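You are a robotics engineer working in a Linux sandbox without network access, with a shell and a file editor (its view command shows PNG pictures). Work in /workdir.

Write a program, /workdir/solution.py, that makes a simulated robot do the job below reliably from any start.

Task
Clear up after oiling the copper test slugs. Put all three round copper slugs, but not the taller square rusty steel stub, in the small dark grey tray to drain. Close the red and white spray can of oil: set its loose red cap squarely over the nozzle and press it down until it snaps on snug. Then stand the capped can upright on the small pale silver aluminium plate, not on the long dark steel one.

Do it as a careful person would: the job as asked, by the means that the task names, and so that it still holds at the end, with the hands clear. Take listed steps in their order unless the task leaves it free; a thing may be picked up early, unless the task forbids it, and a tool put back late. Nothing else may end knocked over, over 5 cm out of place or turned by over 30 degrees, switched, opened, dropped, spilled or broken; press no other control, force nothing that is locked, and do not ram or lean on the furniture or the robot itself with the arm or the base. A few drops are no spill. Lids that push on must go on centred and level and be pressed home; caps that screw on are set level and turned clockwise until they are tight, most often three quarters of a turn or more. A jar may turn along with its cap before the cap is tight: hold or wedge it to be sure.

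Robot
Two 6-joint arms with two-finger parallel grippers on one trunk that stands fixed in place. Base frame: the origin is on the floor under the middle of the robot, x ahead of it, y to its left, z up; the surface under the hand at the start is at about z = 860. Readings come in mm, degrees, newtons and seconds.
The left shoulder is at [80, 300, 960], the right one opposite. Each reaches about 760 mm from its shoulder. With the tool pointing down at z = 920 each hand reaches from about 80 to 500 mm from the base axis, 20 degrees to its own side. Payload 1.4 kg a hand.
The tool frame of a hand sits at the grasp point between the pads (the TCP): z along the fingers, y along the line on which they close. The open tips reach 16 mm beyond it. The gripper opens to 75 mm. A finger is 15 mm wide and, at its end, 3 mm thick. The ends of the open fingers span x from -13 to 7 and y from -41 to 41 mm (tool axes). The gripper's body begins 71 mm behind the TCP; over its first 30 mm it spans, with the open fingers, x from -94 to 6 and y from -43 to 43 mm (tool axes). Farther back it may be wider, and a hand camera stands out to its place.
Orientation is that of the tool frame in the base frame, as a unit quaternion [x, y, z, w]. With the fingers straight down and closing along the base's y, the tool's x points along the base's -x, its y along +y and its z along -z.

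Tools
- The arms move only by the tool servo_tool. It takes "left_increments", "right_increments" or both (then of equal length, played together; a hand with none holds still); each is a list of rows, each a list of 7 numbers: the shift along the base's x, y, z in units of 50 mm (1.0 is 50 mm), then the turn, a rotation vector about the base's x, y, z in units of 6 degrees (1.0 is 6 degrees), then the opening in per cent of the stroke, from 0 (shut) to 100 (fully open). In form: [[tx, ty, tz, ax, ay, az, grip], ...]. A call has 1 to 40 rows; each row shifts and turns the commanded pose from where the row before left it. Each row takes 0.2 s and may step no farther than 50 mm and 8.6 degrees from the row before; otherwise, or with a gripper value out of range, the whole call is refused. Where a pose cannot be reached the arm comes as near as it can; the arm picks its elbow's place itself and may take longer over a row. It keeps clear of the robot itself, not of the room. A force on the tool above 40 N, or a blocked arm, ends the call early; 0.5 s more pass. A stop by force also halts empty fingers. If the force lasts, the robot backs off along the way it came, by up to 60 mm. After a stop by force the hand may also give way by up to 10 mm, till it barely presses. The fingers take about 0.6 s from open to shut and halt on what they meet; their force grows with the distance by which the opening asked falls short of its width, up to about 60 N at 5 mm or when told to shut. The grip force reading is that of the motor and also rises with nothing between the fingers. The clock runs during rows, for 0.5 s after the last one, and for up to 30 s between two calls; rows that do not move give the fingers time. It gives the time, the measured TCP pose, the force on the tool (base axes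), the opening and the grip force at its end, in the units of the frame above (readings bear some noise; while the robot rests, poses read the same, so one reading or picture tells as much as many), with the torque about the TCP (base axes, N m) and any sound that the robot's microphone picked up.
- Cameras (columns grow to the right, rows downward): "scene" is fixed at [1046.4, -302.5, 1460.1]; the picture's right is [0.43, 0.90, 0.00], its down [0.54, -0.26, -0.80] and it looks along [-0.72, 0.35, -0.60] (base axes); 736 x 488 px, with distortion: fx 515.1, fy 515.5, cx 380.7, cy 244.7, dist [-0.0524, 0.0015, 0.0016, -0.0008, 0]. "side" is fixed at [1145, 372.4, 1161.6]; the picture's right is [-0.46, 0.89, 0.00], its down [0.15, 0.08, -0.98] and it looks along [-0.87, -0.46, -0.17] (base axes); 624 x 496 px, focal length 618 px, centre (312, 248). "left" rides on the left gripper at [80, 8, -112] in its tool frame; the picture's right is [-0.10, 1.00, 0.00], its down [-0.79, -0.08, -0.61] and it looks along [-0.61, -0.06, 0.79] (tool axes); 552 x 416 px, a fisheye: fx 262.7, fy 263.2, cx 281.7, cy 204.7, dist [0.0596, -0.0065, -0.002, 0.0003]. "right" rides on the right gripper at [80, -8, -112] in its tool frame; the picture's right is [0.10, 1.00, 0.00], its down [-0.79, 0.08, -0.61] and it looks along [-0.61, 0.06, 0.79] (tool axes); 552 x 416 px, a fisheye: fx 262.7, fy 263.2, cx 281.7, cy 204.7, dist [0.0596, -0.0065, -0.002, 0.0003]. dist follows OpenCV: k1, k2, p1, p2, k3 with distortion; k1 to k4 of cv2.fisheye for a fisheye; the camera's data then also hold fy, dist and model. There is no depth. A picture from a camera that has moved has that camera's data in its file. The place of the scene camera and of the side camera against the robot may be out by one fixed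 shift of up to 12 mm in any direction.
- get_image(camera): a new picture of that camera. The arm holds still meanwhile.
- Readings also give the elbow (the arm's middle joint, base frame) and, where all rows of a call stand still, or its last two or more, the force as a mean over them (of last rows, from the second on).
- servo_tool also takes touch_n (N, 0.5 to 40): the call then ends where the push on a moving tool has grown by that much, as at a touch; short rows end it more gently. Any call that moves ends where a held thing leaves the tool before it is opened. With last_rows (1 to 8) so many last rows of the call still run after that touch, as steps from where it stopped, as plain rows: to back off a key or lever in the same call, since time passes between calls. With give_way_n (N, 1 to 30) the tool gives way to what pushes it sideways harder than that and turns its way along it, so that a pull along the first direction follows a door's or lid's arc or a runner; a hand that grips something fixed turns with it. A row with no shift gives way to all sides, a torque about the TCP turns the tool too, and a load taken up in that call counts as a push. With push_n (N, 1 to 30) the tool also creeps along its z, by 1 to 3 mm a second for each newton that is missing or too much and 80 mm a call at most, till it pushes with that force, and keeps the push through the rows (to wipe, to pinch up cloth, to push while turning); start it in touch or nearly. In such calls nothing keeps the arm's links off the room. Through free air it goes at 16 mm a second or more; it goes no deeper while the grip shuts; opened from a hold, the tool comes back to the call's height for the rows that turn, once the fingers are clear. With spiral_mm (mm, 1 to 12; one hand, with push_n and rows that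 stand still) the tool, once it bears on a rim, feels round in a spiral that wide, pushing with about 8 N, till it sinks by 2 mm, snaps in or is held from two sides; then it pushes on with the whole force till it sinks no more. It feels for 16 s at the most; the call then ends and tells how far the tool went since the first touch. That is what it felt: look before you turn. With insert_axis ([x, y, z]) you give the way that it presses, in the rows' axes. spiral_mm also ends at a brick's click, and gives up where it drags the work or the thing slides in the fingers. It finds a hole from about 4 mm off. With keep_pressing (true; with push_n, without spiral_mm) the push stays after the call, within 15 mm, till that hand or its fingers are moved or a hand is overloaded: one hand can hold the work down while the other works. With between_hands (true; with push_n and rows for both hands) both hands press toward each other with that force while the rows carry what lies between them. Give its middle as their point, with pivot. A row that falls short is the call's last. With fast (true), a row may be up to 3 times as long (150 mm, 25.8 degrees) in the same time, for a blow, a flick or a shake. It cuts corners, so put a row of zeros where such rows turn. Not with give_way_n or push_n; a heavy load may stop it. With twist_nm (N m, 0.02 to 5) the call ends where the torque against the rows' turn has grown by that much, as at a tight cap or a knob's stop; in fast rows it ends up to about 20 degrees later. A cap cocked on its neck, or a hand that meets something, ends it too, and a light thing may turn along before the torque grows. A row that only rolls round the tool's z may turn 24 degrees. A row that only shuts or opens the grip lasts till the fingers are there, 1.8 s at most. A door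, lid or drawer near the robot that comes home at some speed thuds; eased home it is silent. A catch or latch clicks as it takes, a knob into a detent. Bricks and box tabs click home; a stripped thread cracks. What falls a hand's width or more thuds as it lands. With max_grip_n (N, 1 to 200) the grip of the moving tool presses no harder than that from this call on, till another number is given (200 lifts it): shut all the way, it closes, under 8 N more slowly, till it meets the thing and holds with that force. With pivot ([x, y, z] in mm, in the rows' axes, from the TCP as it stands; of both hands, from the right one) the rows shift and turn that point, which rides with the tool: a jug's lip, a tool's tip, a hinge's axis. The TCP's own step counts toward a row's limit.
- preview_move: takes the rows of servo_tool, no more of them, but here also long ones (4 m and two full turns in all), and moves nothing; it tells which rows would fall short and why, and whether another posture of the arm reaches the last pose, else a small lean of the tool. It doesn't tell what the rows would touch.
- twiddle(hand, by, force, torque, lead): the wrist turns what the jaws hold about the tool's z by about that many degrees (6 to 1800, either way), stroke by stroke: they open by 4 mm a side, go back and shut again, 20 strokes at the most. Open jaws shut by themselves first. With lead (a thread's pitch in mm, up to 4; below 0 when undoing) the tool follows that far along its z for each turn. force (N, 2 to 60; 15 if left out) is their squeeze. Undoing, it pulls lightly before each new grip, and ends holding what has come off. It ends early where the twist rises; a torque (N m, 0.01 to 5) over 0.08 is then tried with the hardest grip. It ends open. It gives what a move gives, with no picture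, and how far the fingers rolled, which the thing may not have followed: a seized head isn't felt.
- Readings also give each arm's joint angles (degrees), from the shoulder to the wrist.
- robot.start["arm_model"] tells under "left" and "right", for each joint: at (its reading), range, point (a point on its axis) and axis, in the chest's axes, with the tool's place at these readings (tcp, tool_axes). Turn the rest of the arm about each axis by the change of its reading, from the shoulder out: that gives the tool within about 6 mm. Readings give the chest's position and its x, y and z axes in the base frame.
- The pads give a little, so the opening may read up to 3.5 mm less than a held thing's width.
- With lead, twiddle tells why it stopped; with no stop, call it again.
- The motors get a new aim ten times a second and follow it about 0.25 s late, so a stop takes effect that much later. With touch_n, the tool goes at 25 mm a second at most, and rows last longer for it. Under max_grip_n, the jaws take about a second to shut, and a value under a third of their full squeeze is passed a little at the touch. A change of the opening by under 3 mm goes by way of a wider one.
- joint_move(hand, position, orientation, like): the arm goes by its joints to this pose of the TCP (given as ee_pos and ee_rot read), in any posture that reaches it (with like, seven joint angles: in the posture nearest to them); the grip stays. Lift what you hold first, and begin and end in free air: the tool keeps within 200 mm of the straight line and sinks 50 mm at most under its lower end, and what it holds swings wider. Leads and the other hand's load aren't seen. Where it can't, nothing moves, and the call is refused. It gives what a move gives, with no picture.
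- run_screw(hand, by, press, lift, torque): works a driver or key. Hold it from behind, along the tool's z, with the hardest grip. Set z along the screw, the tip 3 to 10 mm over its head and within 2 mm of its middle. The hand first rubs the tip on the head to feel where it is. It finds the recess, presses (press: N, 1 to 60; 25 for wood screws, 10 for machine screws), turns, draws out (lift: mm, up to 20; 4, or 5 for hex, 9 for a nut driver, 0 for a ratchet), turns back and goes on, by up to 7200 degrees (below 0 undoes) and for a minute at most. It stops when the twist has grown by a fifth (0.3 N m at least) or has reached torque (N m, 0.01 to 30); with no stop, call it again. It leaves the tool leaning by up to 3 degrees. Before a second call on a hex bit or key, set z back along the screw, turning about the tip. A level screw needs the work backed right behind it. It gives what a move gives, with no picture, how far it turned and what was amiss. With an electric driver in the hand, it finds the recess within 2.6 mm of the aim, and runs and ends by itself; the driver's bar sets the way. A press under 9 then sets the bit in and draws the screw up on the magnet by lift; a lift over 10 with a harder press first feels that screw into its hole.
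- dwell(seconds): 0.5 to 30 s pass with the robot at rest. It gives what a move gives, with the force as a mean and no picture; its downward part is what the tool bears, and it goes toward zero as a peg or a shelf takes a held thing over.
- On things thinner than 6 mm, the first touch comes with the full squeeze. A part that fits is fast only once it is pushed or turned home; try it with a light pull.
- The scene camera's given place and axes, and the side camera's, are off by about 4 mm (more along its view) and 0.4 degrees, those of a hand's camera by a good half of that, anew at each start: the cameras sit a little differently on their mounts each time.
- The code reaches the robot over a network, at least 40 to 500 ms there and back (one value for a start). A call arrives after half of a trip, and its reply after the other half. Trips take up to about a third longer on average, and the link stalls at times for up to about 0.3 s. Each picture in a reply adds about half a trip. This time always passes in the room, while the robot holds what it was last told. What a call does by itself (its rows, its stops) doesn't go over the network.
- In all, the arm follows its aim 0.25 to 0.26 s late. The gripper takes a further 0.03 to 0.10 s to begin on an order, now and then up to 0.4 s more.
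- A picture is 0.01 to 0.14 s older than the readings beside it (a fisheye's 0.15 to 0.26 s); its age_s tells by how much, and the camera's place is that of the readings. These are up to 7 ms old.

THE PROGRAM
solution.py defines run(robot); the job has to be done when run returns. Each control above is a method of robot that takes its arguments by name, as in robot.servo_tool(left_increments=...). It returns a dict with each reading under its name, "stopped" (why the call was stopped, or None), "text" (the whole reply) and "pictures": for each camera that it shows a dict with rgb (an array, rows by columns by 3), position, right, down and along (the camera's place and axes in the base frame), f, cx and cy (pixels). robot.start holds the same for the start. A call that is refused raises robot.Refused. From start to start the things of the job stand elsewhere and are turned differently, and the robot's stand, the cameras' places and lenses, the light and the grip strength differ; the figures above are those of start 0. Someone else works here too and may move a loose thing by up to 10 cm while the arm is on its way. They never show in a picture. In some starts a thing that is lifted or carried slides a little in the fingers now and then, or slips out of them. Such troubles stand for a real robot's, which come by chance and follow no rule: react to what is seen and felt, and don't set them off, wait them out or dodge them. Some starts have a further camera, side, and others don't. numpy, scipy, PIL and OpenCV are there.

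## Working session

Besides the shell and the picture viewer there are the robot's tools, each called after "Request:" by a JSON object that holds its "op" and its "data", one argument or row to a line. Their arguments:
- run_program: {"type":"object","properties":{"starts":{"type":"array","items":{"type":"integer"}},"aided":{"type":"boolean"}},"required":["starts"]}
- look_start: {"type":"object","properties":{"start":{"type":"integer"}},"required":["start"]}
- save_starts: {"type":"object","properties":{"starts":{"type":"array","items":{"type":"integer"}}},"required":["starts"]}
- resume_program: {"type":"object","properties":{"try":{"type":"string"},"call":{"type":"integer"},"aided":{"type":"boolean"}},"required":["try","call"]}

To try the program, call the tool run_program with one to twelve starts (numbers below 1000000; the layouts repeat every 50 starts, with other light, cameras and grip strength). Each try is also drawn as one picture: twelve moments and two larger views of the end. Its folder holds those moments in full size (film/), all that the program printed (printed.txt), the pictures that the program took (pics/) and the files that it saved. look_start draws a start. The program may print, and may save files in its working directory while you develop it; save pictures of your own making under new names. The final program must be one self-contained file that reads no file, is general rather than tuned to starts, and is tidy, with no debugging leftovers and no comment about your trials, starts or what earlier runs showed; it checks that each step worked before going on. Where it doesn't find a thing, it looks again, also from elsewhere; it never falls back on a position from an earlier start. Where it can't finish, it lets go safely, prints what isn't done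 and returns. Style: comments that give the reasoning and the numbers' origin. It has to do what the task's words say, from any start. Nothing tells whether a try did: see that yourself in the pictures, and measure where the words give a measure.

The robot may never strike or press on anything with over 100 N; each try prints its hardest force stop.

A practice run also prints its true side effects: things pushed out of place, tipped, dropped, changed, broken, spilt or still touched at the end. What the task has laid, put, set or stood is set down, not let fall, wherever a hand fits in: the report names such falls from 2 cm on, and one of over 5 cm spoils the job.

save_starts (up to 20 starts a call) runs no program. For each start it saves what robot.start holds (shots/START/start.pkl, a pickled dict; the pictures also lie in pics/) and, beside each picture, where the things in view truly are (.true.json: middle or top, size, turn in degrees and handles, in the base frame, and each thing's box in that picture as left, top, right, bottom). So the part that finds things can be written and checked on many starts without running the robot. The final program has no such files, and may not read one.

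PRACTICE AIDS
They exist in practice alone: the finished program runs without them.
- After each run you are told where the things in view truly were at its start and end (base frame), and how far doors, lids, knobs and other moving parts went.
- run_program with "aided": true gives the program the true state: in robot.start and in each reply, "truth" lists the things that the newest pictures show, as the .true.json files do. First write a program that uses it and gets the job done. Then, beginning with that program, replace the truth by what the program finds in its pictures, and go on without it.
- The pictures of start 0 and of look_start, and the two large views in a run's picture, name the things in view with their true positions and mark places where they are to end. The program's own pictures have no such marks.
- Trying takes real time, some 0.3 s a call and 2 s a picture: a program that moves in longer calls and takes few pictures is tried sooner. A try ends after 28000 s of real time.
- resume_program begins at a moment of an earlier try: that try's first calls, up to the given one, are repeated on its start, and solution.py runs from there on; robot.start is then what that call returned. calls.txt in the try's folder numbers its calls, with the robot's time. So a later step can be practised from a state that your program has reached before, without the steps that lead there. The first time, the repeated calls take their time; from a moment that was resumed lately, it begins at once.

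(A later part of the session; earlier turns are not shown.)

View /workdir/view/a.png

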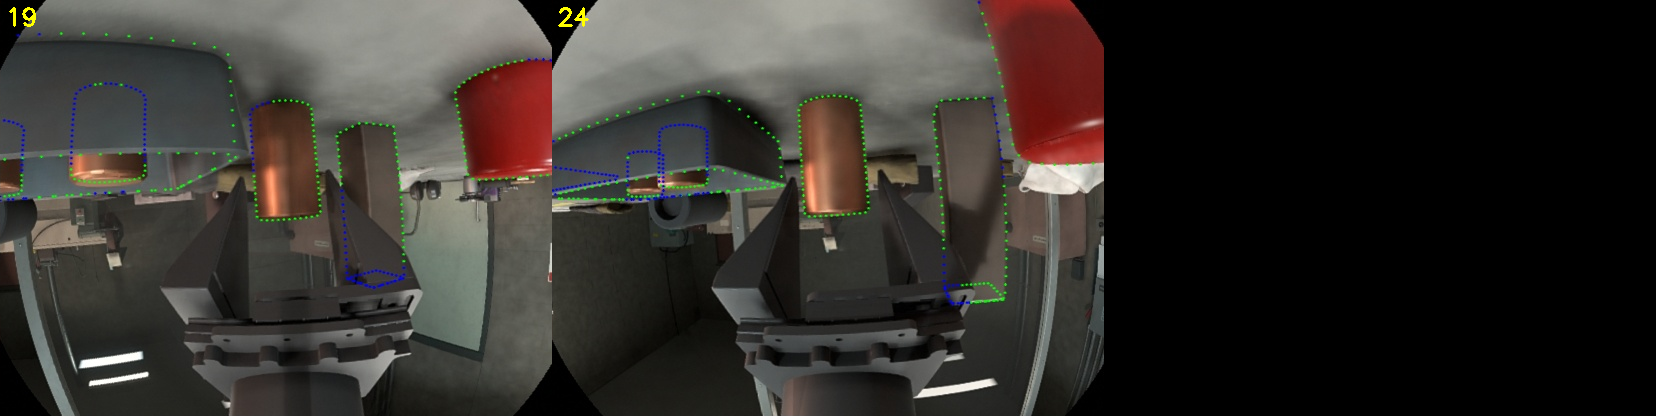

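Request:
{"op": "run_program", "data": {
  "starts": [25,26,27,28,29,31,32,33,34,35,36,37],
  "aided": true
}}

```text
start 25: the program ran to its end; ended at 325 s after 237 calls; force stops 0; side effects: none; picture: runs/016_start25/film.png
truly, at the start (base frame, mm): tall copper slug middle [430.0, 177.0, 889.0], turned 8.0 degrees; offcut tray middle [617.0, 81.0, 877.0], turned -82.0 degrees; medium copper slug middle [492.0, -11.0, 877.0], turned -26.0 degrees; short copper slug middle [427.0, -24.0, 875.0], turned -27.0 degrees; lid middle [490.0, 285.0, 883.0], turned -90.0 degrees; penetrating oil can middle [459.0, -98.0, 941.0], turned -95.0 degrees; aluminium coupon middle [616.0, -158.0, 862.0], turned -126.0 degrees; tool chest key middle [399.0, -240.0, 765.0], turned to 0.0 degrees (shut 0.0, open 90.0); rusty steel stub middle [596.0, 283.0, 916.0], turned -80.0 degrees; top tool chest drawer middle [574.0, -240.0, 691.0], slid to 0.0 (shut 0.0, open 380.0); second tool chest drawer middle [574.0, -240.0, 616.0], slid to 0.0 (shut 0.0, open 380.0); third tool chest drawer middle [565.0, -240.0, 518.0], slid to 0.0 (shut 0.0, open 380.0); right-hand leather work glove middle [781.0, 148.0, 872.0]
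truly, at the end (base frame, mm): tall copper slug middle [619.0, 119.0, 893.0], turned 9.0 degrees; offcut tray middle [617.0, 81.0, 877.0], turned -82.0 degrees; medium copper slug middle [578.0, 112.0, 881.0], turned 65.0 degrees; short copper slug middle [627.0, 60.0, 879.0], turned -9.0 degrees; lid middle [614.0, -159.0, 1017.0], turned -146.0 degrees; penetrating oil can middle [614.0, -159.0, 945.0], turned -105.0 degrees; aluminium coupon middle [616.0, -158.0, 862.0], turned -126.0 degrees; rusty steel stub middle [596.0, 283.0, 916.0], turned -80.0 degrees; tool chest key middle [399.0, -240.0, 765.0], turned to 0.0 degrees (shut 0.0, open 90.0)
truly, parts that move: tool chest key turns from 0 (shut) to 90 (open) degrees: 0 at the start, 0 to 0 on the way, 0 at the end; top tool chest drawer slides from 0 (shut) to 380 (open) mm: 0 at the start, 0 to 0 on the way, 0 at the end; second tool chest drawer slides from 0 (shut) to 380 (open) mm: 0 at the start, 0 to 0 on the way, 0 at the end; third tool chest drawer slides from 0 (shut) to 380 (open) mm: 0 at the start, 0 to 0 on the way, 0 at the end; G-clamp pad slides from 0 (shut) to 70 (open) mm: 50 at the start, 50 to 50 on the way, 50 at the end; G-clamp screw turns from 0 (shut) to 12600 (open) degrees: 9000 at the start, 9000 to 9000 on the way, 9000 at the end
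All done.

start 26: the program ran to its end; ended at 281 s after 192 calls; force stops 0; side effects: none; picture: runs/016_start26/film.png
truly, at the start (base frame, mm): tall copper slug middle [426.0, -68.0, 889.0], turned -13.0 degrees; offcut tray middle [587.0, -92.0, 877.0], turned 179.0 degrees; medium copper slug middle [486.0, 14.0, 877.0], turned 85.0 degrees; short copper slug middle [389.0, -137.0, 875.0], turned 18.0 degrees; lid middle [440.0, 133.0, 883.0], turned -90.0 degrees; penetrating oil can middle [395.0, -286.0, 941.0], turned 150.0 degrees; aluminium coupon middle [565.0, -262.0, 862.0], turned -69.0 degrees; tool chest key middle [349.0, -290.0, 765.0], turned to 0.0 degrees (shut 0.0, open 90.0); rusty steel stub middle [546.0, 130.0, 916.0], turned -80.0 degrees; top tool chest drawer middle [524.0, -290.0, 691.0], slid to 0.0 (shut 0.0, open 380.0); second tool chest drawer middle [524.0, -290.0, 616.0], slid to 0.0 (shut 0.0, open 380.0); right-hand leather work glove middle [731.0, 98.0, 872.0]; third tool chest drawer middle [515.0, -290.0, 518.0], slid to 0.0 (shut 0.0, open 380.0); steel plate middle [811.0, -374.0, 861.0], turned -27.0 degrees; sanding drum middle [773.0, -206.0, 895.0], turned -8.0 degrees
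truly, at the end (base frame, mm): tall copper slug middle [618.0, -80.0, 893.0], turned -23.0 degrees; offcut tray middle [587.0, -92.0, 877.0], turned 179.0 degrees; medium copper slug middle [587.0, -107.0, 881.0], turned 59.0 degrees; short copper slug middle [550.0, -97.0, 879.0], turned 6.0 degrees; lid middle [564.0, -262.0, 1017.0], turned -134.0 degrees; penetrating oil can middle [564.0, -262.0, 945.0], turned 153.0 degrees; aluminium coupon middle [565.0, -262.0, 862.0], turned -69.0 degrees; rusty steel stub middle [546.0, 130.0, 916.0], turned -80.0 degrees; tool chest key middle [349.0, -290.0, 765.0], turned to 0.0 degrees (shut 0.0, open 90.0)
truly, parts that move: tool chest key turns from 0 (shut) to 90 (open) degrees: 0 at the start, 0 to 0 on the way, 0 at the end; top tool chest drawer slides from 0 (shut) to 380 (open) mm: 0 at the start, 0 to 0 on the way, 0 at the end; second tool chest drawer slides from 0 (shut) to 380 (open) mm: 0 at the start, 0 to 0 on the way, 0 at the end; third tool chest drawer slides from 0 (shut) to 380 (open) mm: 0 at the start, 0 to 0 on the way, 0 at the end
All done.

start 27: the program ran to its end; ended at 299 s after 223 calls; force stops 0; side effects: none; picture: runs/016_start27/film.png
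truly, at the start (base frame, mm): tall copper slug middle [578.0, 112.0, 889.0], turned -98.0 degrees; offcut tray middle [583.0, -32.0, 877.0], turned -180.0 degrees; medium copper slug middle [435.0, 27.0, 877.0], turned -64.0 degrees; short copper slug middle [374.0, 115.0, 875.0], turned -59.0 degrees; lid middle [440.0, 191.0, 883.0], turned -90.0 degrees; penetrating oil can middle [437.0, -103.0, 941.0], turned -8.0 degrees; aluminium coupon middle [477.0, -236.0, 862.0], turned -20.0 degrees; tool chest key middle [349.0, -240.0, 765.0], turned to 0.0 degrees (shut 0.0, open 90.0); rusty steel stub middle [546.0, 189.0, 916.0], turned -80.0 degrees; top tool chest drawer middle [524.0, -240.0, 691.0], slid to 0.0 (shut 0.0, open 380.0); second tool chest drawer middle [524.0, -240.0, 616.0], slid to 0.0 (shut 0.0, open 380.0); right-hand leather work glove middle [731.0, 148.0, 872.0]; third tool chest drawer middle [515.0, -240.0, 518.0], slid to 0.0 (shut 0.0, open 380.0); sanding drum middle [773.0, -148.0, 895.0], turned -8.0 degrees; steel plate middle [811.0, -315.0, 861.0], turned -27.0 degrees
truly, at the end (base frame, mm): tall copper slug middle [580.0, 4.0, 893.0], turned 177.0 degrees; offcut tray middle [583.0, -32.0, 877.0], turned -180.0 degrees; medium copper slug middle [547.0, -38.0, 881.0], turned -79.0 degrees; short copper slug middle [604.0, -47.0, 879.0], turned -115.0 degrees; lid middle [474.0, -235.0, 1017.0], turned -127.0 degrees; penetrating oil can middle [474.0, -235.0, 945.0], turned -13.0 degrees; aluminium coupon middle [477.0, -236.0, 862.0], turned -20.0 degrees; rusty steel stub middle [546.0, 189.0, 916.0], turned -80.0 degrees; tool chest key middle [349.0, -240.0, 765.0], turned to 0.0 degrees (shut 0.0, open 90.0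)
truly, parts that move: tool chest key turns from 0 (shut) to 90 (open) degrees: 0 at the start, 0 to 0 on the way, 0 at the end; top tool chest drawer slides from 0 (shut) to 380 (open) mm: 0 at the start, 0 to 0 on the way, 0 at the end; second tool chest drawer slides from 0 (shut) to 380 (open) mm: 0 at the start, 0 to 0 on the way, 0 at the end; third tool chest drawer slides from 0 (shut) to 380 (open) mm: 0 at the start, 0 to 0 on the way, 0 at the end; G-clamp pad slides from 0 (shut) to 70 (open) mm: 50 at the start, 50 to 50 on the way, 50 at the end; G-clamp screw turns from 0 (shut) to 12600 (open) degrees: 9000 at the start, 9000 to 9000 on the way, 9000 at the end
Planning anew: the second small slug has been moved.
All done.

start 28: the program ran to its end; ended at 396 s after 209 calls; force stops 0; side effects: none; picture: runs/016_start28/film.png
truly, at the start (base frame, mm): tall copper slug middle [490.0, 27.0, 889.0], turned 91.0 degrees; offcut tray middle [606.0, -143.0, 877.0], turned -95.0 degrees; medium copper slug middle [601.0, -18.0, 877.0], turned 116.0 degrees; short copper slug middle [431.0, 10.0, 875.0], turned -84.0 degrees; lid middle [490.0, 191.0, 883.0], turned -90.0 degrees; penetrating oil can middle [461.0, -122.0, 941.0], turned 90.0 degrees; aluminium coupon middle [582.0, -303.0, 862.0], turned 147.0 degrees; tool chest key middle [399.0, -240.0, 765.0], turned to 0.0 degrees (shut 0.0, open 90.0); rusty steel stub middle [596.0, 189.0, 916.0], turned -80.0 degrees; top tool chest drawer middle [574.0, -240.0, 691.0], slid to 0.0 (shut 0.0, open 380.0); second tool chest drawer middle [574.0, -240.0, 616.0], slid to 0.0 (shut 0.0, open 380.0); third tool chest drawer middle [565.0, -240.0, 518.0], slid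 to 0.0 (shut 0.0, open 380.0); right-hand leather work glove middle [781.0, 148.0, 872.0]; sanding drum middle [823.0, -148.0, 895.0], turned -8.0 degrees
truly, at the end (base frame, mm): tall copper slug middle [586.0, -95.0, 893.0], turned 79.0 degrees; offcut tray middle [606.0, -143.0, 877.0], turned -95.0 degrees; medium copper slug middle [596.0, -178.0, 881.0], turned 175.0 degrees; short copper slug middle [614.0, -128.0, 879.0], turned -99.0 degrees; lid middle [582.0, -305.0, 1017.0], turned -140.0 degrees; penetrating oil can middle [582.0, -305.0, 945.0], turned 65.0 degrees; aluminium coupon middle [582.0, -303.0, 862.0], turned 148.0 degrees; rusty steel stub middle [596.0, 189.0, 916.0], turned -80.0 degrees; tool chest key middle [399.0, -240.0, 765.0], turned to 0.0 degrees (shut 0.0, open 90.0)
truly, parts that move: tool chest key turns from 0 (shut) to 90 (open) degrees: 0 at the start, 0 to 0 on the way, 0 at the end; top tool chest drawer slides from 0 (shut) to 380 (open) mm: 0 at the start, 0 to 0 on the way, 0 at the end; second tool chest drawer slides from 0 (shut) to 380 (open) mm: 0 at the start, 0 to 0 on the way, 0 at the end; third tool chest drawer slides from 0 (shut) to 380 (open) mm: 0 at the start, 0 to 0 on the way, 0 at the end
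All done.

start 29: the program ran to its end; ended at 303 s after 184 calls; force stops 0; side effects: none; picture: runs/016_start29/film.png
truly, at the start (base frame, mm): tall copper slug middle [424.0, 226.0, 889.0], turned -70.0 degrees; offcut tray middle [549.0, 182.0, 877.0], turned 2.0 degrees; medium copper slug middle [444.0, 34.0, 877.0], turned 24.0 degrees; short copper slug middle [382.0, 131.0, 875.0], turned -57.0 degrees; lid middle [440.0, 310.0, 883.0], turned -90.0 degrees; penetrating oil can middle [403.0, -77.0, 941.0], turned -122.0 degrees; aluminium coupon middle [562.0, -113.0, 862.0], turned 60.0 degrees; tool chest key middle [349.0, -190.0, 765.0], turned to 0.0 degrees (shut 0.0, open 90.0); rusty steel stub middle [546.0, 307.0, 916.0], turned -80.0 degrees; top tool chest drawer middle [524.0, -190.0, 691.0], slid to 0.0 (shut 0.0, open 380.0); second tool chest drawer middle [524.0, -190.0, 616.0], slid to 0.0 (shut 0.0, open 380.0); third tool chest drawer middle [515.0, -190.0, 518.0], slid to 0.0 (shut 0.0, open 380.0); steel plate middle [811.0, -197.0, 861.0], turned -27.0 degrees; right-hand leather work glove middle [731.0, 198.0, 872.0]
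truly, at the end (base frame, mm): tall copper slug middle [543.0, 208.0, 893.0], turned -78.0 degrees; offcut tray middle [549.0, 182.0, 877.0], turned 2.0 degrees; medium copper slug middle [515.0, 176.0, 881.0], turned 52.0 degrees; short copper slug middle [584.0, 180.0, 879.0], turned -24.0 degrees; lid middle [563.0, -113.0, 1017.0], turned -130.0 degrees; penetrating oil can middle [563.0, -113.0, 945.0], turned -113.0 degrees; aluminium coupon middle [562.0, -113.0, 862.0], turned 60.0 degrees; rusty steel stub middle [546.0, 307.0, 916.0], turned -80.0 degrees; tool chest key middle [349.0, -190.0, 765.0], turned to 0.0 degrees (shut 0.0, open 90.0)
truly, parts that move: tool chest key turns from 0 (shut) to 90 (open) degrees: 0 at the start, 0 to 0 on the way, 0 at the end; top tool chest drawer slides from 0 (shut) to 380 (open) mm: 0 at the start, 0 to 0 on the way, 0 at the end; second tool chest drawer slides from 0 (shut) to 380 (open) mm: 0 at the start, 0 to 0 on the way, 0 at the end; third tool chest drawer slides from 0 (shut) to 380 (open) mm: 0 at the start, 0 to 0 on the way, 0 at the end; G-clamp pad slides from 0 (shut) to 70 (open) mm: 50 at the start, 50 to 50 on the way, 50 at the end; G-clamp screw turns from 0 (shut) to 12600 (open) degrees: 9000 at the start, 9000 to 9000 on the way, 9000 at the end
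All done.

start 31: the program ran to its end; ended at 277 s after 198 calls; force stops 0; side effects: none; picture: runs/016_start31/film.png
truly, at the start (base frame, mm): tall copper slug middle [494.0, 169.0, 889.0], turned 99.0 degrees; offcut tray middle [590.0, 68.0, 877.0], turned 88.0 degrees; medium copper slug middle [383.0, 26.0, 877.0], turned -95.0 degrees; short copper slug middle [445.0, 131.0, 875.0], turned 103.0 degrees; lid middle [440.0, 288.0, 883.0], turned -90.0 degrees; penetrating oil can middle [426.0, -44.0, 941.0], turned -18.0 degrees; aluminium coupon middle [565.0, -189.0, 862.0], turned 2.0 degrees; tool chest key middle [349.0, -240.0, 765.0], turned to 0.0 degrees (shut 0.0, open 90.0); top tool chest drawer middle [524.0, -240.0, 691.0], slid to 0.0 (shut 0.0, open 380.0); rusty steel stub middle [546.0, 285.0, 916.0], turned -80.0 degrees; second tool chest drawer middle [524.0, -240.0, 616.0], slid to 0.0 (shut 0.0, open 380.0); third tool chest drawer middle [515.0, -240.0, 518.0], slid to 0.0 (shut 0.0, open 380.0); steel plate middle [811.0, -219.0, 861.0], turned -27.0 degrees; sanding drum middle [773.0, -51.0, 895.0], turned -8.0 degrees; right-hand leather work glove middle [731.0, 148.0, 872.0]
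truly, at the end (base frame, mm): tall copper slug middle [596.0, 62.0, 893.0], turned 86.0 degrees; offcut tray middle [590.0, 68.0, 877.0], turned 88.0 degrees; medium copper slug middle [564.0, 31.0, 881.0], turned -51.0 degrees; short copper slug middle [576.0, 95.0, 879.0], turned 83.0 degrees; lid middle [567.0, -190.0, 1017.0], turned -132.0 degrees; penetrating oil can middle [567.0, -190.0, 945.0], turned -18.0 degrees; aluminium coupon middle [565.0, -189.0, 862.0], turned 3.0 degrees; rusty steel stub middle [546.0, 285.0, 916.0], turned -80.0 degrees; tool chest key middle [349.0, -240.0, 765.0], turned to 0.0 degrees (shut 0.0, open 90.0)
truly, parts that move: tool chest key turns from 0 (shut) to 90 (open) degrees: 0 at the start, 0 to 0 on the way, 0 at the end; top tool chest drawer slides from 0 (shut) to 380 (open) mm: 0 at the start, 0 to 0 on the way, 0 at the end; second tool chest drawer slides from 0 (shut) to 380 (open) mm: 0 at the start, 0 to 0 on the way, 0 at the end; third tool chest drawer slides from 0 (shut) to 380 (open) mm: 0 at the start, 0 to 0 on the way, 0 at the end; G-clamp pad slides from 0 (shut) to 70 (open) mm: 50 at the start, 50 to 50 on the way, 50 at the end; G-clamp screw turns from 0 (shut) to 12600 (open) degrees: 9000 at the start, 9000 to 9000 on the way, 9000 at the end
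Planning anew: the tall slug has been moved.
All done.

start 32: the program ran to its end; ended at 327 s after 172 calls; force stops 0; side effects: copper slug is still touched; copper slug does not stay where it was left; medium copper slug was let fall 4 cm into its place; picture: runs/016_start32/film.png
truly, at the start (base frame, mm): tall copper slug middle [488.0, 191.0, 889.0], turned -13.0 degrees; offcut tray middle [613.0, 80.0, 877.0], turned -74.0 degrees; medium copper slug middle [435.0, 131.0, 877.0], turned -96.0 degrees; short copper slug middle [497.0, -12.0, 875.0], turned -164.0 degrees; lid middle [490.0, 269.0, 883.0], turned -90.0 degrees; penetrating oil can middle [475.0, -113.0, 941.0], turned -32.0 degrees; aluminium coupon middle [620.0, -91.0, 862.0], turned 0.0 degrees; tool chest key middle [399.0, -240.0, 765.0], turned to 0.0 degrees (shut 0.0, open 90.0); rusty steel stub middle [596.0, 267.0, 916.0], turned -80.0 degrees; top tool chest drawer middle [574.0, -240.0, 691.0], slid to 0.0 (shut 0.0, open 380.0); second tool chest drawer middle [574.0, -240.0, 616.0], slid to 0.0 (shut 0.0, open 380.0); third tool chest drawer middle [565.0, -240.0, 518.0], slid to 0.0 (shut 0.0, open 380.0); right-hand leather work glove middle [781.0, 148.0, 872.0]
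truly, at the end (base frame, mm): tall copper slug middle [471.0, 167.0, 896.0], turned -12.0 degrees; offcut tray middle [616.0, 81.0, 877.0], turned -76.0 degrees; medium copper slug middle [526.0, 109.0, 875.0], turned -74.0 degrees; short copper slug middle [614.0, 111.0, 879.0], turned -124.0 degrees; lid middle [490.0, 269.0, 883.0], turned -90.0 degrees; penetrating oil can middle [475.0, -113.0, 941.0], turned -32.0 degrees; aluminium coupon middle [620.0, -91.0, 862.0], turned 0.0 degrees; rusty steel stub middle [596.0, 267.0, 916.0], turned -80.0 degrees; right-hand leather work glove middle [781.0, 148.0, 872.0]; sanding drum middle [823.0, -70.0, 895.0], turned -8.0 degrees; tool chest key middle [399.0, -240.0, 765.0], turned to 0.0 degrees (shut 0.0, open 90.0)
truly, parts that move: tool chest key turns from 0 (shut) to 90 (open) degrees: 0 at the start, 0 to 0 on the way, 0 at the end; top tool chest drawer slides from 0 (shut) to 380 (open) mm: 0 at the start, 0 to 0 on the way, 0 at the end; second tool chest drawer slides from 0 (shut) to 380 (open) mm: 0 at the start, 0 to 0 on the way, 0 at the end; third tool chest drawer slides from 0 (shut) to 380 (open) mm: 0 at the start, 0 to 0 on the way, 0 at the end; G-clamp pad slides from 0 (shut) to 70 (open) mm: 50 at the start, 50 to 50 on the way, 50 at the end; G-clamp screw turns from 0 (shut) to 12600 (open) degrees: 9000 at the start, 9000 to 9000 on the way, 9000 at the end
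row 5 (right hand): the arm was blocked; the commanded pose is now the measured one.
Setback: stopped in row 3 (right hand): the arm was blocked; the commanded pose is now the measured one.
Setback: stopped in row 5 (right hand): the arm was blocked; the commanded pose is now the measured one.
Setback: stopped in row 3 (right hand): the arm was blocked; the commanded pose is now the measured one.
Setback: stopped in row 5 (right hand): the arm was blocked; the commanded pose is now the measured one.
Setback: stopped in row 5 (right hand): the arm was blocked; the commanded pose is now the measured one.
Setback: stopped in row 5 (right hand): the arm was blocked; the commanded pose is now the measured one.
Setback: stopped in row 3 (right hand): the arm was blocked; the commanded pose is now the measured one.
Setback: stopped in row 5 (right hand): the arm was blocked; the commanded pose is now the measured one.
Setback: stopped in row 5 (right hand): the arm was blocked; the commanded pose is now the measured one.
Setback: stopped in row 5 (right hand): the arm was blocked; the commanded pose is now the measured one.
Setback: stopped in row 5 (right hand): the arm was blocked; the commanded pose is now the measured one.
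Setback: stopped in row 5 (right hand): the arm was blocked; the commanded pose is now the measured one.
Setback: stopped in row 5 (right hand): the arm was blocked; the commanded pose is now the measured one.
Setback: stopped in row 5 (right hand): the arm was blocked; the commanded pose is now the measured one.
Setback: stopped in row 3 (right hand): the arm was blocked; the commanded pose is now the measured one.
Setback: stopped in row 5 (right hand): the arm was blocked; the commanded pose is now the measured one.
Setback: stopped in row 5 (right hand): the arm was blocked; the commanded pose is now the measured one.
Setback: stopped in row 3 (right hand): the arm was blocked; the commanded pose is now the measured one.
Setback: stopped in row 5 (right hand): the arm was blocked; the commanded pose is now the measured one.
Setback: stopped in row 5 (right hand): the arm was blocked; the commanded pose is now the measured one.
Setback: stopped in row 5 (right hand): the arm was blocked; the commanded pose is now the measured one.
Broken off: stopped in row 3 (right hand): the arm was blocked; the commanded pose is now the measured one.
Not done: 2 of the slugs not in the tray; the cap not on the can; the can not on the aluminium plate.

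start 33: the program ran to its end; ended at 257 s after 190 calls; force stops 0; side effects: none; picture: runs/016_start33/film.png
truly, at the start (base frame, mm): tall copper slug middle [503.0, 123.0, 889.0], turned 180.0 degrees; offcut tray middle [618.0, 95.0, 877.0], turned -102.0 degrees; medium copper slug middle [505.0, 72.0, 877.0], turned 52.0 degrees; short copper slug middle [440.0, 96.0, 875.0], turned 167.0 degrees; lid middle [490.0, 271.0, 883.0], turned -90.0 degrees; penetrating oil can middle [480.0, -29.0, 941.0], turned -90.0 degrees; aluminium coupon middle [520.0, -177.0, 862.0], turned -136.0 degrees; tool chest key middle [399.0, -240.0, 765.0], turned to 0.0 degrees (shut 0.0, open 90.0); rusty steel stub middle [596.0, 269.0, 916.0], turned -80.0 degrees; top tool chest drawer middle [574.0, -240.0, 691.0], slid to 0.0 (shut 0.0, open 380.0); second tool chest drawer middle [574.0, -240.0, 616.0], slid to 0.0 (shut 0.0, open 380.0); third tool chest drawer middle [565.0, -240.0, 518.0], slid to 0.0 (shut 0.0, open 380.0); right-hand leather work glove middle [781.0, 148.0, 872.0]
truly, at the end (base frame, mm): tall copper slug middle [631.0, 82.0, 893.0], turned -141.0 degrees; offcut tray middle [618.0, 95.0, 877.0], turned -102.0 degrees; medium copper slug middle [579.0, 75.0, 881.0], turned 95.0 degrees; short copper slug middle [615.0, 123.0, 879.0], turned 174.0 degrees; lid middle [518.0, -178.0, 1017.0], turned -131.0 degrees; penetrating oil can middle [518.0, -178.0, 945.0], turned -97.0 degrees; aluminium coupon middle [520.0, -177.0, 862.0], turned -136.0 degrees; rusty steel stub middle [596.0, 269.0, 916.0], turned -80.0 degrees; tool chest key middle [399.0, -240.0, 765.0], turned to 0.0 degrees (shut 0.0, open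 90.0)
truly, parts that move: tool chest key turns from 0 (shut) to 90 (open) degrees: 0 at the start, 0 to 0 on the way, 0 at the end; top tool chest drawer slides from 0 (shut) to 380 (open) mm: 0 at the start, 0 to 0 on the way, 0 at the end; second tool chest drawer slides from 0 (shut) to 380 (open) mm: 0 at the start, 0 to 0 on the way, 0 at the end; third tool chest drawer slides from 0 (shut) to 380 (open) mm: 0 at the start, 0 to 0 on the way, 0 at the end; G-clamp pad slides from 0 (shut) to 70 (open) mm: 50 at the start, 50 to 50 on the way, 50 at the end; G-clamp screw turns from 0 (shut) to 12600 (open) degrees: 9000 at the start, 9000 to 9000 on the way, 9000 at the end
All done.

start 34: the program ran to its end; ended at 310 s after 213 calls; force stops 0; side effects: none; picture: runs/016_start34/film.png
truly, at the start (base frame, mm): tall copper slug middle [494.0, 117.0, 889.0], turned 111.0 degrees; offcut tray middle [600.0, 38.0, 877.0], turned -90.0 degrees; medium copper slug middle [438.0, 44.0, 877.0], turned 163.0 degrees; short copper slug middle [425.0, 111.0, 875.0], turned -82.0 degrees; lid middle [490.0, 268.0, 883.0], turned -90.0 degrees; penetrating oil can middle [445.0, -32.0, 941.0], turned -88.0 degrees; aluminium coupon middle [555.0, -154.0, 862.0], turned -162.0 degrees; tool chest key middle [399.0, -240.0, 765.0], turned to 0.0 degrees (shut 0.0, open 90.0); rusty steel stub middle [596.0, 266.0, 916.0], turned -80.0 degrees; top tool chest drawer middle [574.0, -240.0, 691.0], slid to 0.0 (shut 0.0, open 380.0); second tool chest drawer middle [574.0, -240.0, 616.0], slid to 0.0 (shut 0.0, open 380.0); third tool chest drawer middle [565.0, -240.0, 518.0], slid to 0.0 (shut 0.0, open 380.0); right-hand leather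 work glove middle [781.0, 148.0, 872.0]
truly, at the end (base frame, mm): tall copper slug middle [618.0, 70.0, 893.0], turned 131.0 degrees; offcut tray middle [600.0, 38.0, 877.0], turned -90.0 degrees; medium copper slug middle [571.0, 63.0, 881.0], turned -112.0 degrees; short copper slug middle [600.0, 9.0, 879.0], turned -75.0 degrees; lid middle [554.0, -156.0, 1017.0], turned -125.0 degrees; penetrating oil can middle [554.0, -156.0, 945.0], turned -89.0 degrees; aluminium coupon middle [555.0, -154.0, 862.0], turned -162.0 degrees; rusty steel stub middle [596.0, 266.0, 916.0], turned -80.0 degrees; tool chest key middle [399.0, -240.0, 765.0], turned to 0.0 degrees (shut 0.0, open 90.0)
truly, parts that move: tool chest key turns from 0 (shut) to 90 (open) degrees: 0 at the start, 0 to 0 on the way, 0 at the end; top tool chest drawer slides from 0 (shut) to 380 (open) mm: 0 at the start, 0 to 0 on the way, 0 at the end; second tool chest drawer slides from 0 (shut) to 380 (open) mm: 0 at the start, 0 to 0 on the way, 0 at the end; third tool chest drawer slides from 0 (shut) to 380 (open) mm: 0 at the start, 0 to 0 on the way, 0 at the end; G-clamp pad slides from 0 (shut) to 70 (open) mm: 50 at the start, 50 to 50 on the way, 50 at the end; G-clamp screw turns from 0 (shut) to 12600 (open) degrees: 9000 at the start, 9000 to 9000 on the way, 9000 at the end
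Planning anew: the first small slug has been moved.
All done.

start 35: the program ran to its end; ended at 381 s after 247 calls; force stops 0; side effects: none; picture: runs/016_start35/film.png
truly, at the start (base frame, mm): tall copper slug middle [566.0, 77.0, 889.0], turned 116.0 degrees; offcut tray middle [614.0, -94.0, 877.0], turned -99.0 degrees; medium copper slug middle [488.0, 41.0, 877.0], turned 96.0 degrees; short copper slug middle [431.0, 5.0, 875.0], turned -12.0 degrees; lid middle [490.0, 181.0, 883.0], turned -90.0 degrees; penetrating oil can middle [474.0, -133.0, 941.0], turned 76.0 degrees; aluminium coupon middle [635.0, -262.0, 862.0], turned -108.0 degrees; tool chest key middle [399.0, -240.0, 765.0], turned to 0.0 degrees (shut 0.0, open 90.0); rusty steel stub middle [596.0, 179.0, 916.0], turned -80.0 degrees; top tool chest drawer middle [574.0, -240.0, 691.0], slid to 0.0 (shut 0.0, open 380.0); second tool chest drawer middle [574.0, -240.0, 616.0], slid to 0.0 (shut 0.0, open 380.0); third tool chest drawer middle [565.0, -240.0, 518.0], slid to 0.0 (shut 0.0, open 380.0); right-hand leather work glove middle [781.0, 148.0, 872.0]; sanding drum middle [823.0, -158.0, 895.0], turned -8.0 degrees
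truly, at the end (base frame, mm): tall copper slug middle [629.0, -51.0, 893.0], turned 108.0 degrees; offcut tray middle [614.0, -94.0, 877.0], turned -99.0 degrees; medium copper slug middle [595.0, -75.0, 881.0], turned 52.0 degrees; short copper slug middle [620.0, -123.0, 879.0], turned -4.0 degrees; lid middle [632.0, -264.0, 1017.0], turned -144.0 degrees; penetrating oil can middle [632.0, -264.0, 945.0], turned 57.0 degrees; aluminium coupon middle [635.0, -262.0, 862.0], turned -108.0 degrees; rusty steel stub middle [596.0, 179.0, 916.0], turned -80.0 degrees; tool chest key middle [399.0, -240.0, 765.0], turned to 0.0 degrees (shut 0.0, open 90.0)
truly, parts that move: tool chest key turns from 0 (shut) to 90 (open) degrees: 0 at the start, 0 to 0 on the way, 0 at the end; top tool chest drawer slides from 0 (shut) to 380 (open) mm: 0 at the start, 0 to 0 on the way, 0 at the end; second tool chest drawer slides from 0 (shut) to 380 (open) mm: 0 at the start, 0 to 0 on the way, 0 at the end; third tool chest drawer slides from 0 (shut) to 380 (open) mm: 0 at the start, 0 to 0 on the way, 0 at the end; G-clamp pad slides from 0 (shut) to 70 (open) mm: 50 at the start, 50 to 50 on the way, 50 at the end
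All done.

start 36: the program ran to its end; ended at 338 s after 222 calls; force stops 0; side effects: none; picture: runs/016_start36/film.png
truly, at the start (base frame, mm): tall copper slug middle [611.0, 57.0, 889.0], turned -116.0 degrees; offcut tray middle [577.0, -76.0, 877.0], turned 180.0 degrees; medium copper slug middle [480.0, 25.0, 877.0], turned 19.0 degrees; short copper slug middle [452.0, -42.0, 875.0], turned 78.0 degrees; lid middle [490.0, 138.0, 883.0], turned -90.0 degrees; penetrating oil can middle [457.0, -210.0, 941.0], turned -53.0 degrees; aluminium coupon middle [620.0, -222.0, 862.0], turned 0.0 degrees; tool chest key middle [399.0, -290.0, 765.0], turned to 0.0 degrees (shut 0.0, open 90.0); rusty steel stub middle [596.0, 136.0, 916.0], turned -80.0 degrees; top tool chest drawer middle [574.0, -290.0, 691.0], slid to 0.0 (shut 0.0, open 380.0); second tool chest drawer middle [574.0, -290.0, 616.0], slid to 0.0 (shut 0.0, open 380.0); right-hand leather work glove middle [781.0, 98.0, 872.0]; third tool chest drawer middle [565.0, -290.0, 518.0], slid to 0.0 (shut 0.0, open 380.0)
truly, at the end (base frame, mm): tall copper slug middle [522.0, -69.0, 893.0], turned -131.0 degrees; offcut tray middle [577.0, -76.0, 877.0], turned 180.0 degrees; medium copper slug middle [604.0, -90.0, 881.0], turned 13.0 degrees; short copper slug middle [562.0, -76.0, 879.0], turned 77.0 degrees; lid middle [616.0, -226.0, 1017.0], turned -128.0 degrees; penetrating oil can middle [616.0, -226.0, 945.0], turned -58.0 degrees; aluminium coupon middle [620.0, -222.0, 862.0], turned 0.0 degrees; tool chest key middle [399.0, -290.0, 765.0], turned to 0.0 degrees (shut 0.0, open 90.0); rusty steel stub middle [596.0, 136.0, 916.0], turned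 -80.0 degrees
truly, parts that move: tool chest key turns from 0 (shut) to 90 (open) degrees: 0 at the start, 0 to 0 on the way, 0 at the end; top tool chest drawer slides from 0 (shut) to 380 (open) mm: 0 at the start, 0 to 0 on the way, 0 at the end; second tool chest drawer slides from 0 (shut) to 380 (open) mm: 0 at the start, 0 to 0 on the way, 0 at the end; third tool chest drawer slides from 0 (shut) to 380 (open) mm: 0 at the start, 0 to 0 on the way, 0 at the end; G-clamp pad slides from 0 (shut) to 70 (open) mm: 50 at the start, 50 to 50 on the way, 50 at the end; G-clamp screw turns from 0 (shut) to 12600 (open) degrees: 9000 at the start, 9000 to 9000 on the way, 9000 at the end
Setback: the second small slug has slipped.
The second small slug has slipped out of the right hand.
All done.

start 37: the program ran to its end; ended at 303 s after 188 calls; force stops 0; side effects: none; picture: runs/016_start37/film.png
truly, at the start (base frame, mm): tall copper slug middle [529.0, 228.0, 889.0], turned 171.0 degrees; offcut tray middle [568.0, 92.0, 877.0], turned 87.0 degrees; medium copper slug middle [448.0, 111.0, 877.0], turned -108.0 degrees; short copper slug middle [400.0, 212.0, 875.0], turned -147.0 degrees; lid middle [440.0, 311.0, 883.0], turned -90.0 degrees; penetrating oil can middle [440.0, -106.0, 941.0], turned -2.0 degrees; aluminium coupon middle [570.0, -49.0, 862.0], turned 0.0 degrees; tool chest key middle [349.0, -190.0, 765.0], turned to 0.0 degrees (shut 0.0, open 90.0); rusty steel stub middle [546.0, 309.0, 916.0], turned -80.0 degrees; top tool chest drawer middle [524.0, -190.0, 691.0], slid to 0.0 (shut 0.0, open 380.0); second tool chest drawer middle [524.0, -190.0, 616.0], slid to 0.0 (shut 0.0, open 380.0);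 third tool chest drawer middle [515.0, -190.0, 518.0], slid to 0.0 (shut 0.0, open 380.0); steel plate middle [811.0, -196.0, 861.0], turned -27.0 degrees; right-hand leather work glove middle [731.0, 198.0, 872.0]
truly, at the end (base frame, mm): tall copper slug middle [590.0, 74.0, 893.0], turned 174.0 degrees; offcut tray middle [568.0, 92.0, 877.0], turned 87.0 degrees; medium copper slug middle [559.0, 109.0, 881.0], turned -104.0 degrees; short copper slug middle [538.0, 55.0, 879.0], turned -89.0 degrees; lid middle [568.0, -47.0, 1017.0], turned -128.0 degrees; penetrating oil can middle [568.0, -47.0, 945.0], turned 11.0 degrees; aluminium coupon middle [570.0, -49.0, 862.0], turned 0.0 degrees; rusty steel stub middle [546.0, 309.0, 916.0], turned -80.0 degrees; tool chest key middle [349.0, -190.0, 765.0], turned to 0.0 degrees (shut 0.0, open 90.0)
truly, parts that move: tool chest key turns from 0 (shut) to 90 (open) degrees: 0 at the start, 0 to 0 on the way, 0 at the end; top tool chest drawer slides from 0 (shut) to 380 (open) mm: 0 at the start, 0 to 0 on the way, 0 at the end; second tool chest drawer slides from 0 (shut) to 380 (open) mm: 0 at the start, 0 to 0 on the way, 0 at the end; third tool chest drawer slides from 0 (shut) to 380 (open) mm: 0 at the start, 0 to 0 on the way, 0 at the end; G-clamp pad slides from 0 (shut) to 70 (open) mm: 50 at the start, 50 to 50 on the way, 50 at the end; G-clamp screw turns from 0 (shut) to 12600 (open) degrees: 9000 at the start, 9000 to 9000 on the way, 9000 at the end
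Planning anew: the second small slug has been moved.
All done.
```

```bash
cd /workdir/dev; cut -c1-210 ../runs/016_start32/log.txt | grep -v 'blocked' | head -70
```

```text
  L1 c8 t10 can:0.66[-2,-3,0] cap:0.84[0,3,0] tal:0.67 fir:0.81 sec:0.68 tra:0.48 stu:0.56[2,2,0] pla:0.72[1,-3,0] 52.0s
  L2 c8 t10 can:0.66[-2,-3,0] cap:0.84[0,3,0] tal:0.67 fir:0.81 sec:0.67 tra:0.47 stu:0.56[2,2,0] pla:0.73[1,-3,0] 5.0s
next_move first small slug left score 31 lean 45 head -23 relay  2.4s
set_opening left 43 -> 43.4 force 0 0.0s
  L3 c14 t48 can:0.68[-2,-2,0] cap:0.84 tal:0.56 fir:0.83 sec:0.55 tra:0.50 stu:0.56[2,2,0] pla:0.47[1,-3,0] 1.5s
      at [431.6 139.  925.7] lag [ 0.4 -0.2  4.8 -0.1 -0.3 -0.1] err [ 4.8  7.9  4.3  1.2 -1.2 -1. ] 
  L4 c18 t53 can:0.69[-2,-3,0] cap:0.78 tal:0.62 fir:0.83 sec:0.55 tra:0.50 stu:0.54[2,2,0] pla:0.51[1,-3,0] 1.5s
      at [427.9 140.8 927. ] lag [ 0.2 -0.1  3.2  0.1 -0.2  0. ] err [ 4.1  6.4  4.1  1.2 -1.2 -1.2] 
  L5 c24 t60 can:0.65[-2,-2,0] cap:0.80 tal:0.50 fir:0.67 sec:0.53 tra:0.45 stu:0.56 pla:0.37[1,-3,0] 3.5s
      at [443.6 136.1 882.6] lag [ 0.3 -0.3  1.1  0.1 -0.  -0.1] err [ 5.1  6.4  4.5  1.1 -0.9 -1.2] 
set_opening left 0 -> 28.2 force 52 0.0s
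  L6 c29 t68 can:0.71[-2,-3,0] cap:0.83 tal:0.64 fir*:0.74[-3,1,1] sec:0.56[-1,-2,1] tra:0.49 stu:0.59 pla:0.70[1,-3,0] 0.5s
      at [442.3 136.7 906.2] lag [-0.6 -0.   0.4  0.4  0.7  0. ] err [ 4.7  6.7  3.8  1.3 -0.5 -1.3] held [ 6.5 -0.4  1.1] tilt 1.8
  !! c30 None stopped in row 10 (left hand): the held thing left the tool; the commanded pose is now the measured one push 1.9 opening 0.0
PRINT Setback: stopped in row 10 (left hand): the held thing left the tool; the commanded pose is now the measured one.
PRINT The first small slug has slipped out of the left hand.
  L7 c37 t80 can:0.64 cap:0.85[0,4,0] tal:0.68[0,3,0] fir:0.84>>66 sec:0.66 tra:0.44 stu:0.57[2,3,0] pla:0.73 6.2s
  L8 c37 t80 can:0.64 cap:0.85[0,4,0] tal:0.68[0,3,0] fir:0.83 sec:0.66 tra:0.45 stu:0.57[2,3,0] pla:0.73 4.4s
next_move second small slug left score 29 lean 38 head -53 relay  2.4s
set_opening left 43 -> 42.7 force 0 0.0s
  L9 c41 t100 can:0.34 cap:0.54[0,4,0] tal:0.34[0,3,0] fir:0.84 sec:0.55 tra:0.50 stu:0.18[1,3,0] pla:0.64 0.4s
      at [486.1  15.5 930.1] lag [-1.4  3.3  3.  -0.   0.1  0.7] err [ 7.7  5.5  2.9  0.9 -1.4 -1.3] 
  L10 c46 t104 can:0.44[-2,-1,0] cap:0.50[0,3,0] tal:0.14[0,3,0] fir:0.82 sec:0.53 tra:0.52 stu:0.14[1,3,0] pla:0.65 0.5s
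      at [495.4   2.1 926.9] lag [ 0.1  0.2  3.   0.1 -0.3  0.3] err [ 8.   5.3  2.8  1.  -1.5 -1.2] 
  L11 c50 t108 can:0.22[-2,-1,0] cap:0.24[0,3,0] tal:0.50[0,3,0] fir:0.59 sec:0.64 tra:0.60 stu:0.41[1,3,0] pla:0.48 0.8s
      at [504.  -10.2 887.7] lag [-0.4 -0.6  7.2  0.  -0.3 -0. ] err [ 8.2  5.5  2.3  0.9 -1.4 -1.4] 
set_opening left 0 -> 28.0 force 52 0.0s
  L12 c55 t114 can:0.45[-3,-1,0] cap:0.36[-1,4,0] tal:0.46[-1,3,0] fir:0.73 sec*:0.69 tra:0.59 stu:0.25[1,3,0] pla:0.60 0.5s
      at [501.7  -9.7 902.7] lag [-2.9 -0.4 -2.   0.7  1.   0.1] err [ 8.4  5.8  1.4  0.8 -1.2 -1.6] held [ 7.3 -0.2 11.6] tilt 4.8
  L13 c58 t119 can:0.03[-3,-2,0] cap:0.82[-1,3,0] tal:0.58 fir:0.80 sec*:0.79[5,0,-1]>>10 tra:0.63 stu:0.51 pla:0.77 0.4s
      at [620.5 105.3 961. ] lag [-1.3 -1.9 13.2 -0.3 -0.6 -0.7] err [ 8.1  3.   3.1  1.  -0.  -1. ] held [ 7.1 -0.4 11.8] tilt 1.2
set_opening left 38 -> 38.1 force 0 0.0s
  L14 c68 t133 can:0.03[-3,-2,0] cap:0.82[0,3,0] tal:0.59[0,3,0] fir:0.83 sec:0.77 tra:0.52 stu:0.48 pla:0.78 0.5s
      at [611.9 119.5 929.1] lag [-1.2  3.2 -4.6  0.3  1.1 -0.4] err [ 9.   4.   3.4  1.1 -0.4 -0.9] 
next_move tall slug left score 25 lean 38 head -58 relay  0.6s
set_opening left 48 -> 47.8 force 0 0.0s
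  L15 c73 t141 can?:0.24[-3,-2,0] cap:0.79[0,3,0] tal:0.67 fir:0.80 sec:0.74 tra:0.50 stu:0.54[1,3,0] pla:0.54 0.7s
      at [489.6 218.  950.5] lag [ 0.2 -0.2 -2.5  0.4  0.3  0.3] err [ 9.2  4.5  4.7  0.5 -1.2 -1. ] 
PRINT Setback: the can is not to be seen where it was.
  L16 c78 t145 can:0.63[-3,-1,0] cap:0.85[0,3,0] tal:0.68 fir:0.84 sec:0.80 tra:0.48 stu:0.56[1,3,0] pla:0.69 5.5s
  L17 c78 t145 can:0.63[-3,-1,0] cap:0.85[0,3,0] tal:0.68 fir:0.84 sec:0.80 tra:0.48 stu:0.56[1,3,0] pla:0.69 5.5s
next_move tall slug right score 19 lean 60 head 49 relay  0.8s
set_opening right 48 -> 48.1 force 0 0.0s
  L18 c84 t166 can:0.73 cap:0.81[-1,3,0] tal:0.60 fir:0.82 sec:0.70 tra:0.43 stu:0.46[1,2,0] pla:0.76 2.9s
      at [502.2 167.1 934.8] lag [ 0.6 -0.7  5.   0.4 -0.5 -0.5] err [ 18.  -13.9 -31.5  -2.8   6.9  -1.6] 
  L19 c89 t173 can:0.75 cap:0.82[-1,3,0] tal:0.63 fir:0.83 sec:0.64 tra:0.43 stu:0.50 pla:0.76 2.5s
      at [487.2 183.6 943.4] lag [-0.4 -0.9 -6.7 -1.5  0.5 -0.1] err [ 17.8 -12.8 -33.3  -3.1   7.3  -1.4] 
  L20 c95 t182 can:0.74 cap:0.75[-1,2,0] tal:0.59 fir:0.83 sec:0.72 tra:0.40 stu:0.49 pla:0.76 3.3s
      at [496.1 195.8 906.2] lag [-0.4 -0.5  4.1 -0.  -0.5 -0.3] err [ 17.7 -11.8 -34.2  -3.2   6.7  -1.4] 
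set_opening right 0 -> 33.5 force 52 0.0s
set_opening right 0 -> 33.5 force 52 0.0s
set_opening right 0 -> 33.5 force 52 0.0s
set_opening right 0 -> 33.5 force 52 0.0s
  L21 c105 t200 can:0.73 cap:0.77 tal*:0.59 fir:0.83 sec:0.72 tra:0.45 stu:0.49 pla:0.76 3.3s
      at [497.4 197.1 907.7] lag [ 1.6  1.   3.9  0.2 -0.7  0.1] err [ 17.1 -11.4 -37.   -3.1   6.7  -1.6] held [14.4  0.3  8.8] tilt 2.0
set_opening right 0 -> 33.4 force 52 0.0s
set_opening right 0 -> 33.4 force 52 0.0s
  L22 c114 t218 can:0.75 cap:0.78 tal*:0.64 fir:0.84 sec:0.56 tra:0.41 stu:0.50 pla:0.76 3.3s
      at [474.7 170.8 910.1] lag [ 3.3  2.4  5.6  0.7 -1.1 -0.2] err [ 14.7 -13.9 -34.8  -3.1   6.7  -1.8] held [14.6  0.3  8.6] tilt 4.5
set_opening right 0 -> 33.4 force 52 0.0s
set_opening right 0 -> 33.4 force 52 0.0s
  L23 c121 t231 can:0.75 cap:0.80 tal*:0.58 fir:0.83 sec:0.66 tra:0.41 stu:0.48 pla:0.76 3.2s
      at [483.2 180.  926.9] lag [11.  11.  22.4  3.3 -3.1 -0.1] err [ 15.1 -11.4 -35.2  -2.9   6.9  -1.5] held [14.6  0.3  8.3] tilt 0.8
set_opening right 0 -> 33.4 force 52 0.0s
set_opening right 0 -> 33.4 force 52 0.0s
set_opening right 0 -> 33.4 force 52 0.0s
  L24 c132 t252 can:0.75 cap:0.78 tal*:0.64 fir:0.84 sec:0.73 tra:0.38 stu:0.49 pla:0.76 2.6s
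      at [476.9 172.2 908.1] lag [ 2.7  0.5  4.4  0.2 -0.8 -0.1] err [ 14.2 -13.  -34.7  -2.8   6.7  -1.8] held [14.1  0.1  9. ] tilt 3.8
set_opening right 0 -> 33.4 force 52 0.0s
set_opening right 0 -> 33.4 force 52 0.0s
```

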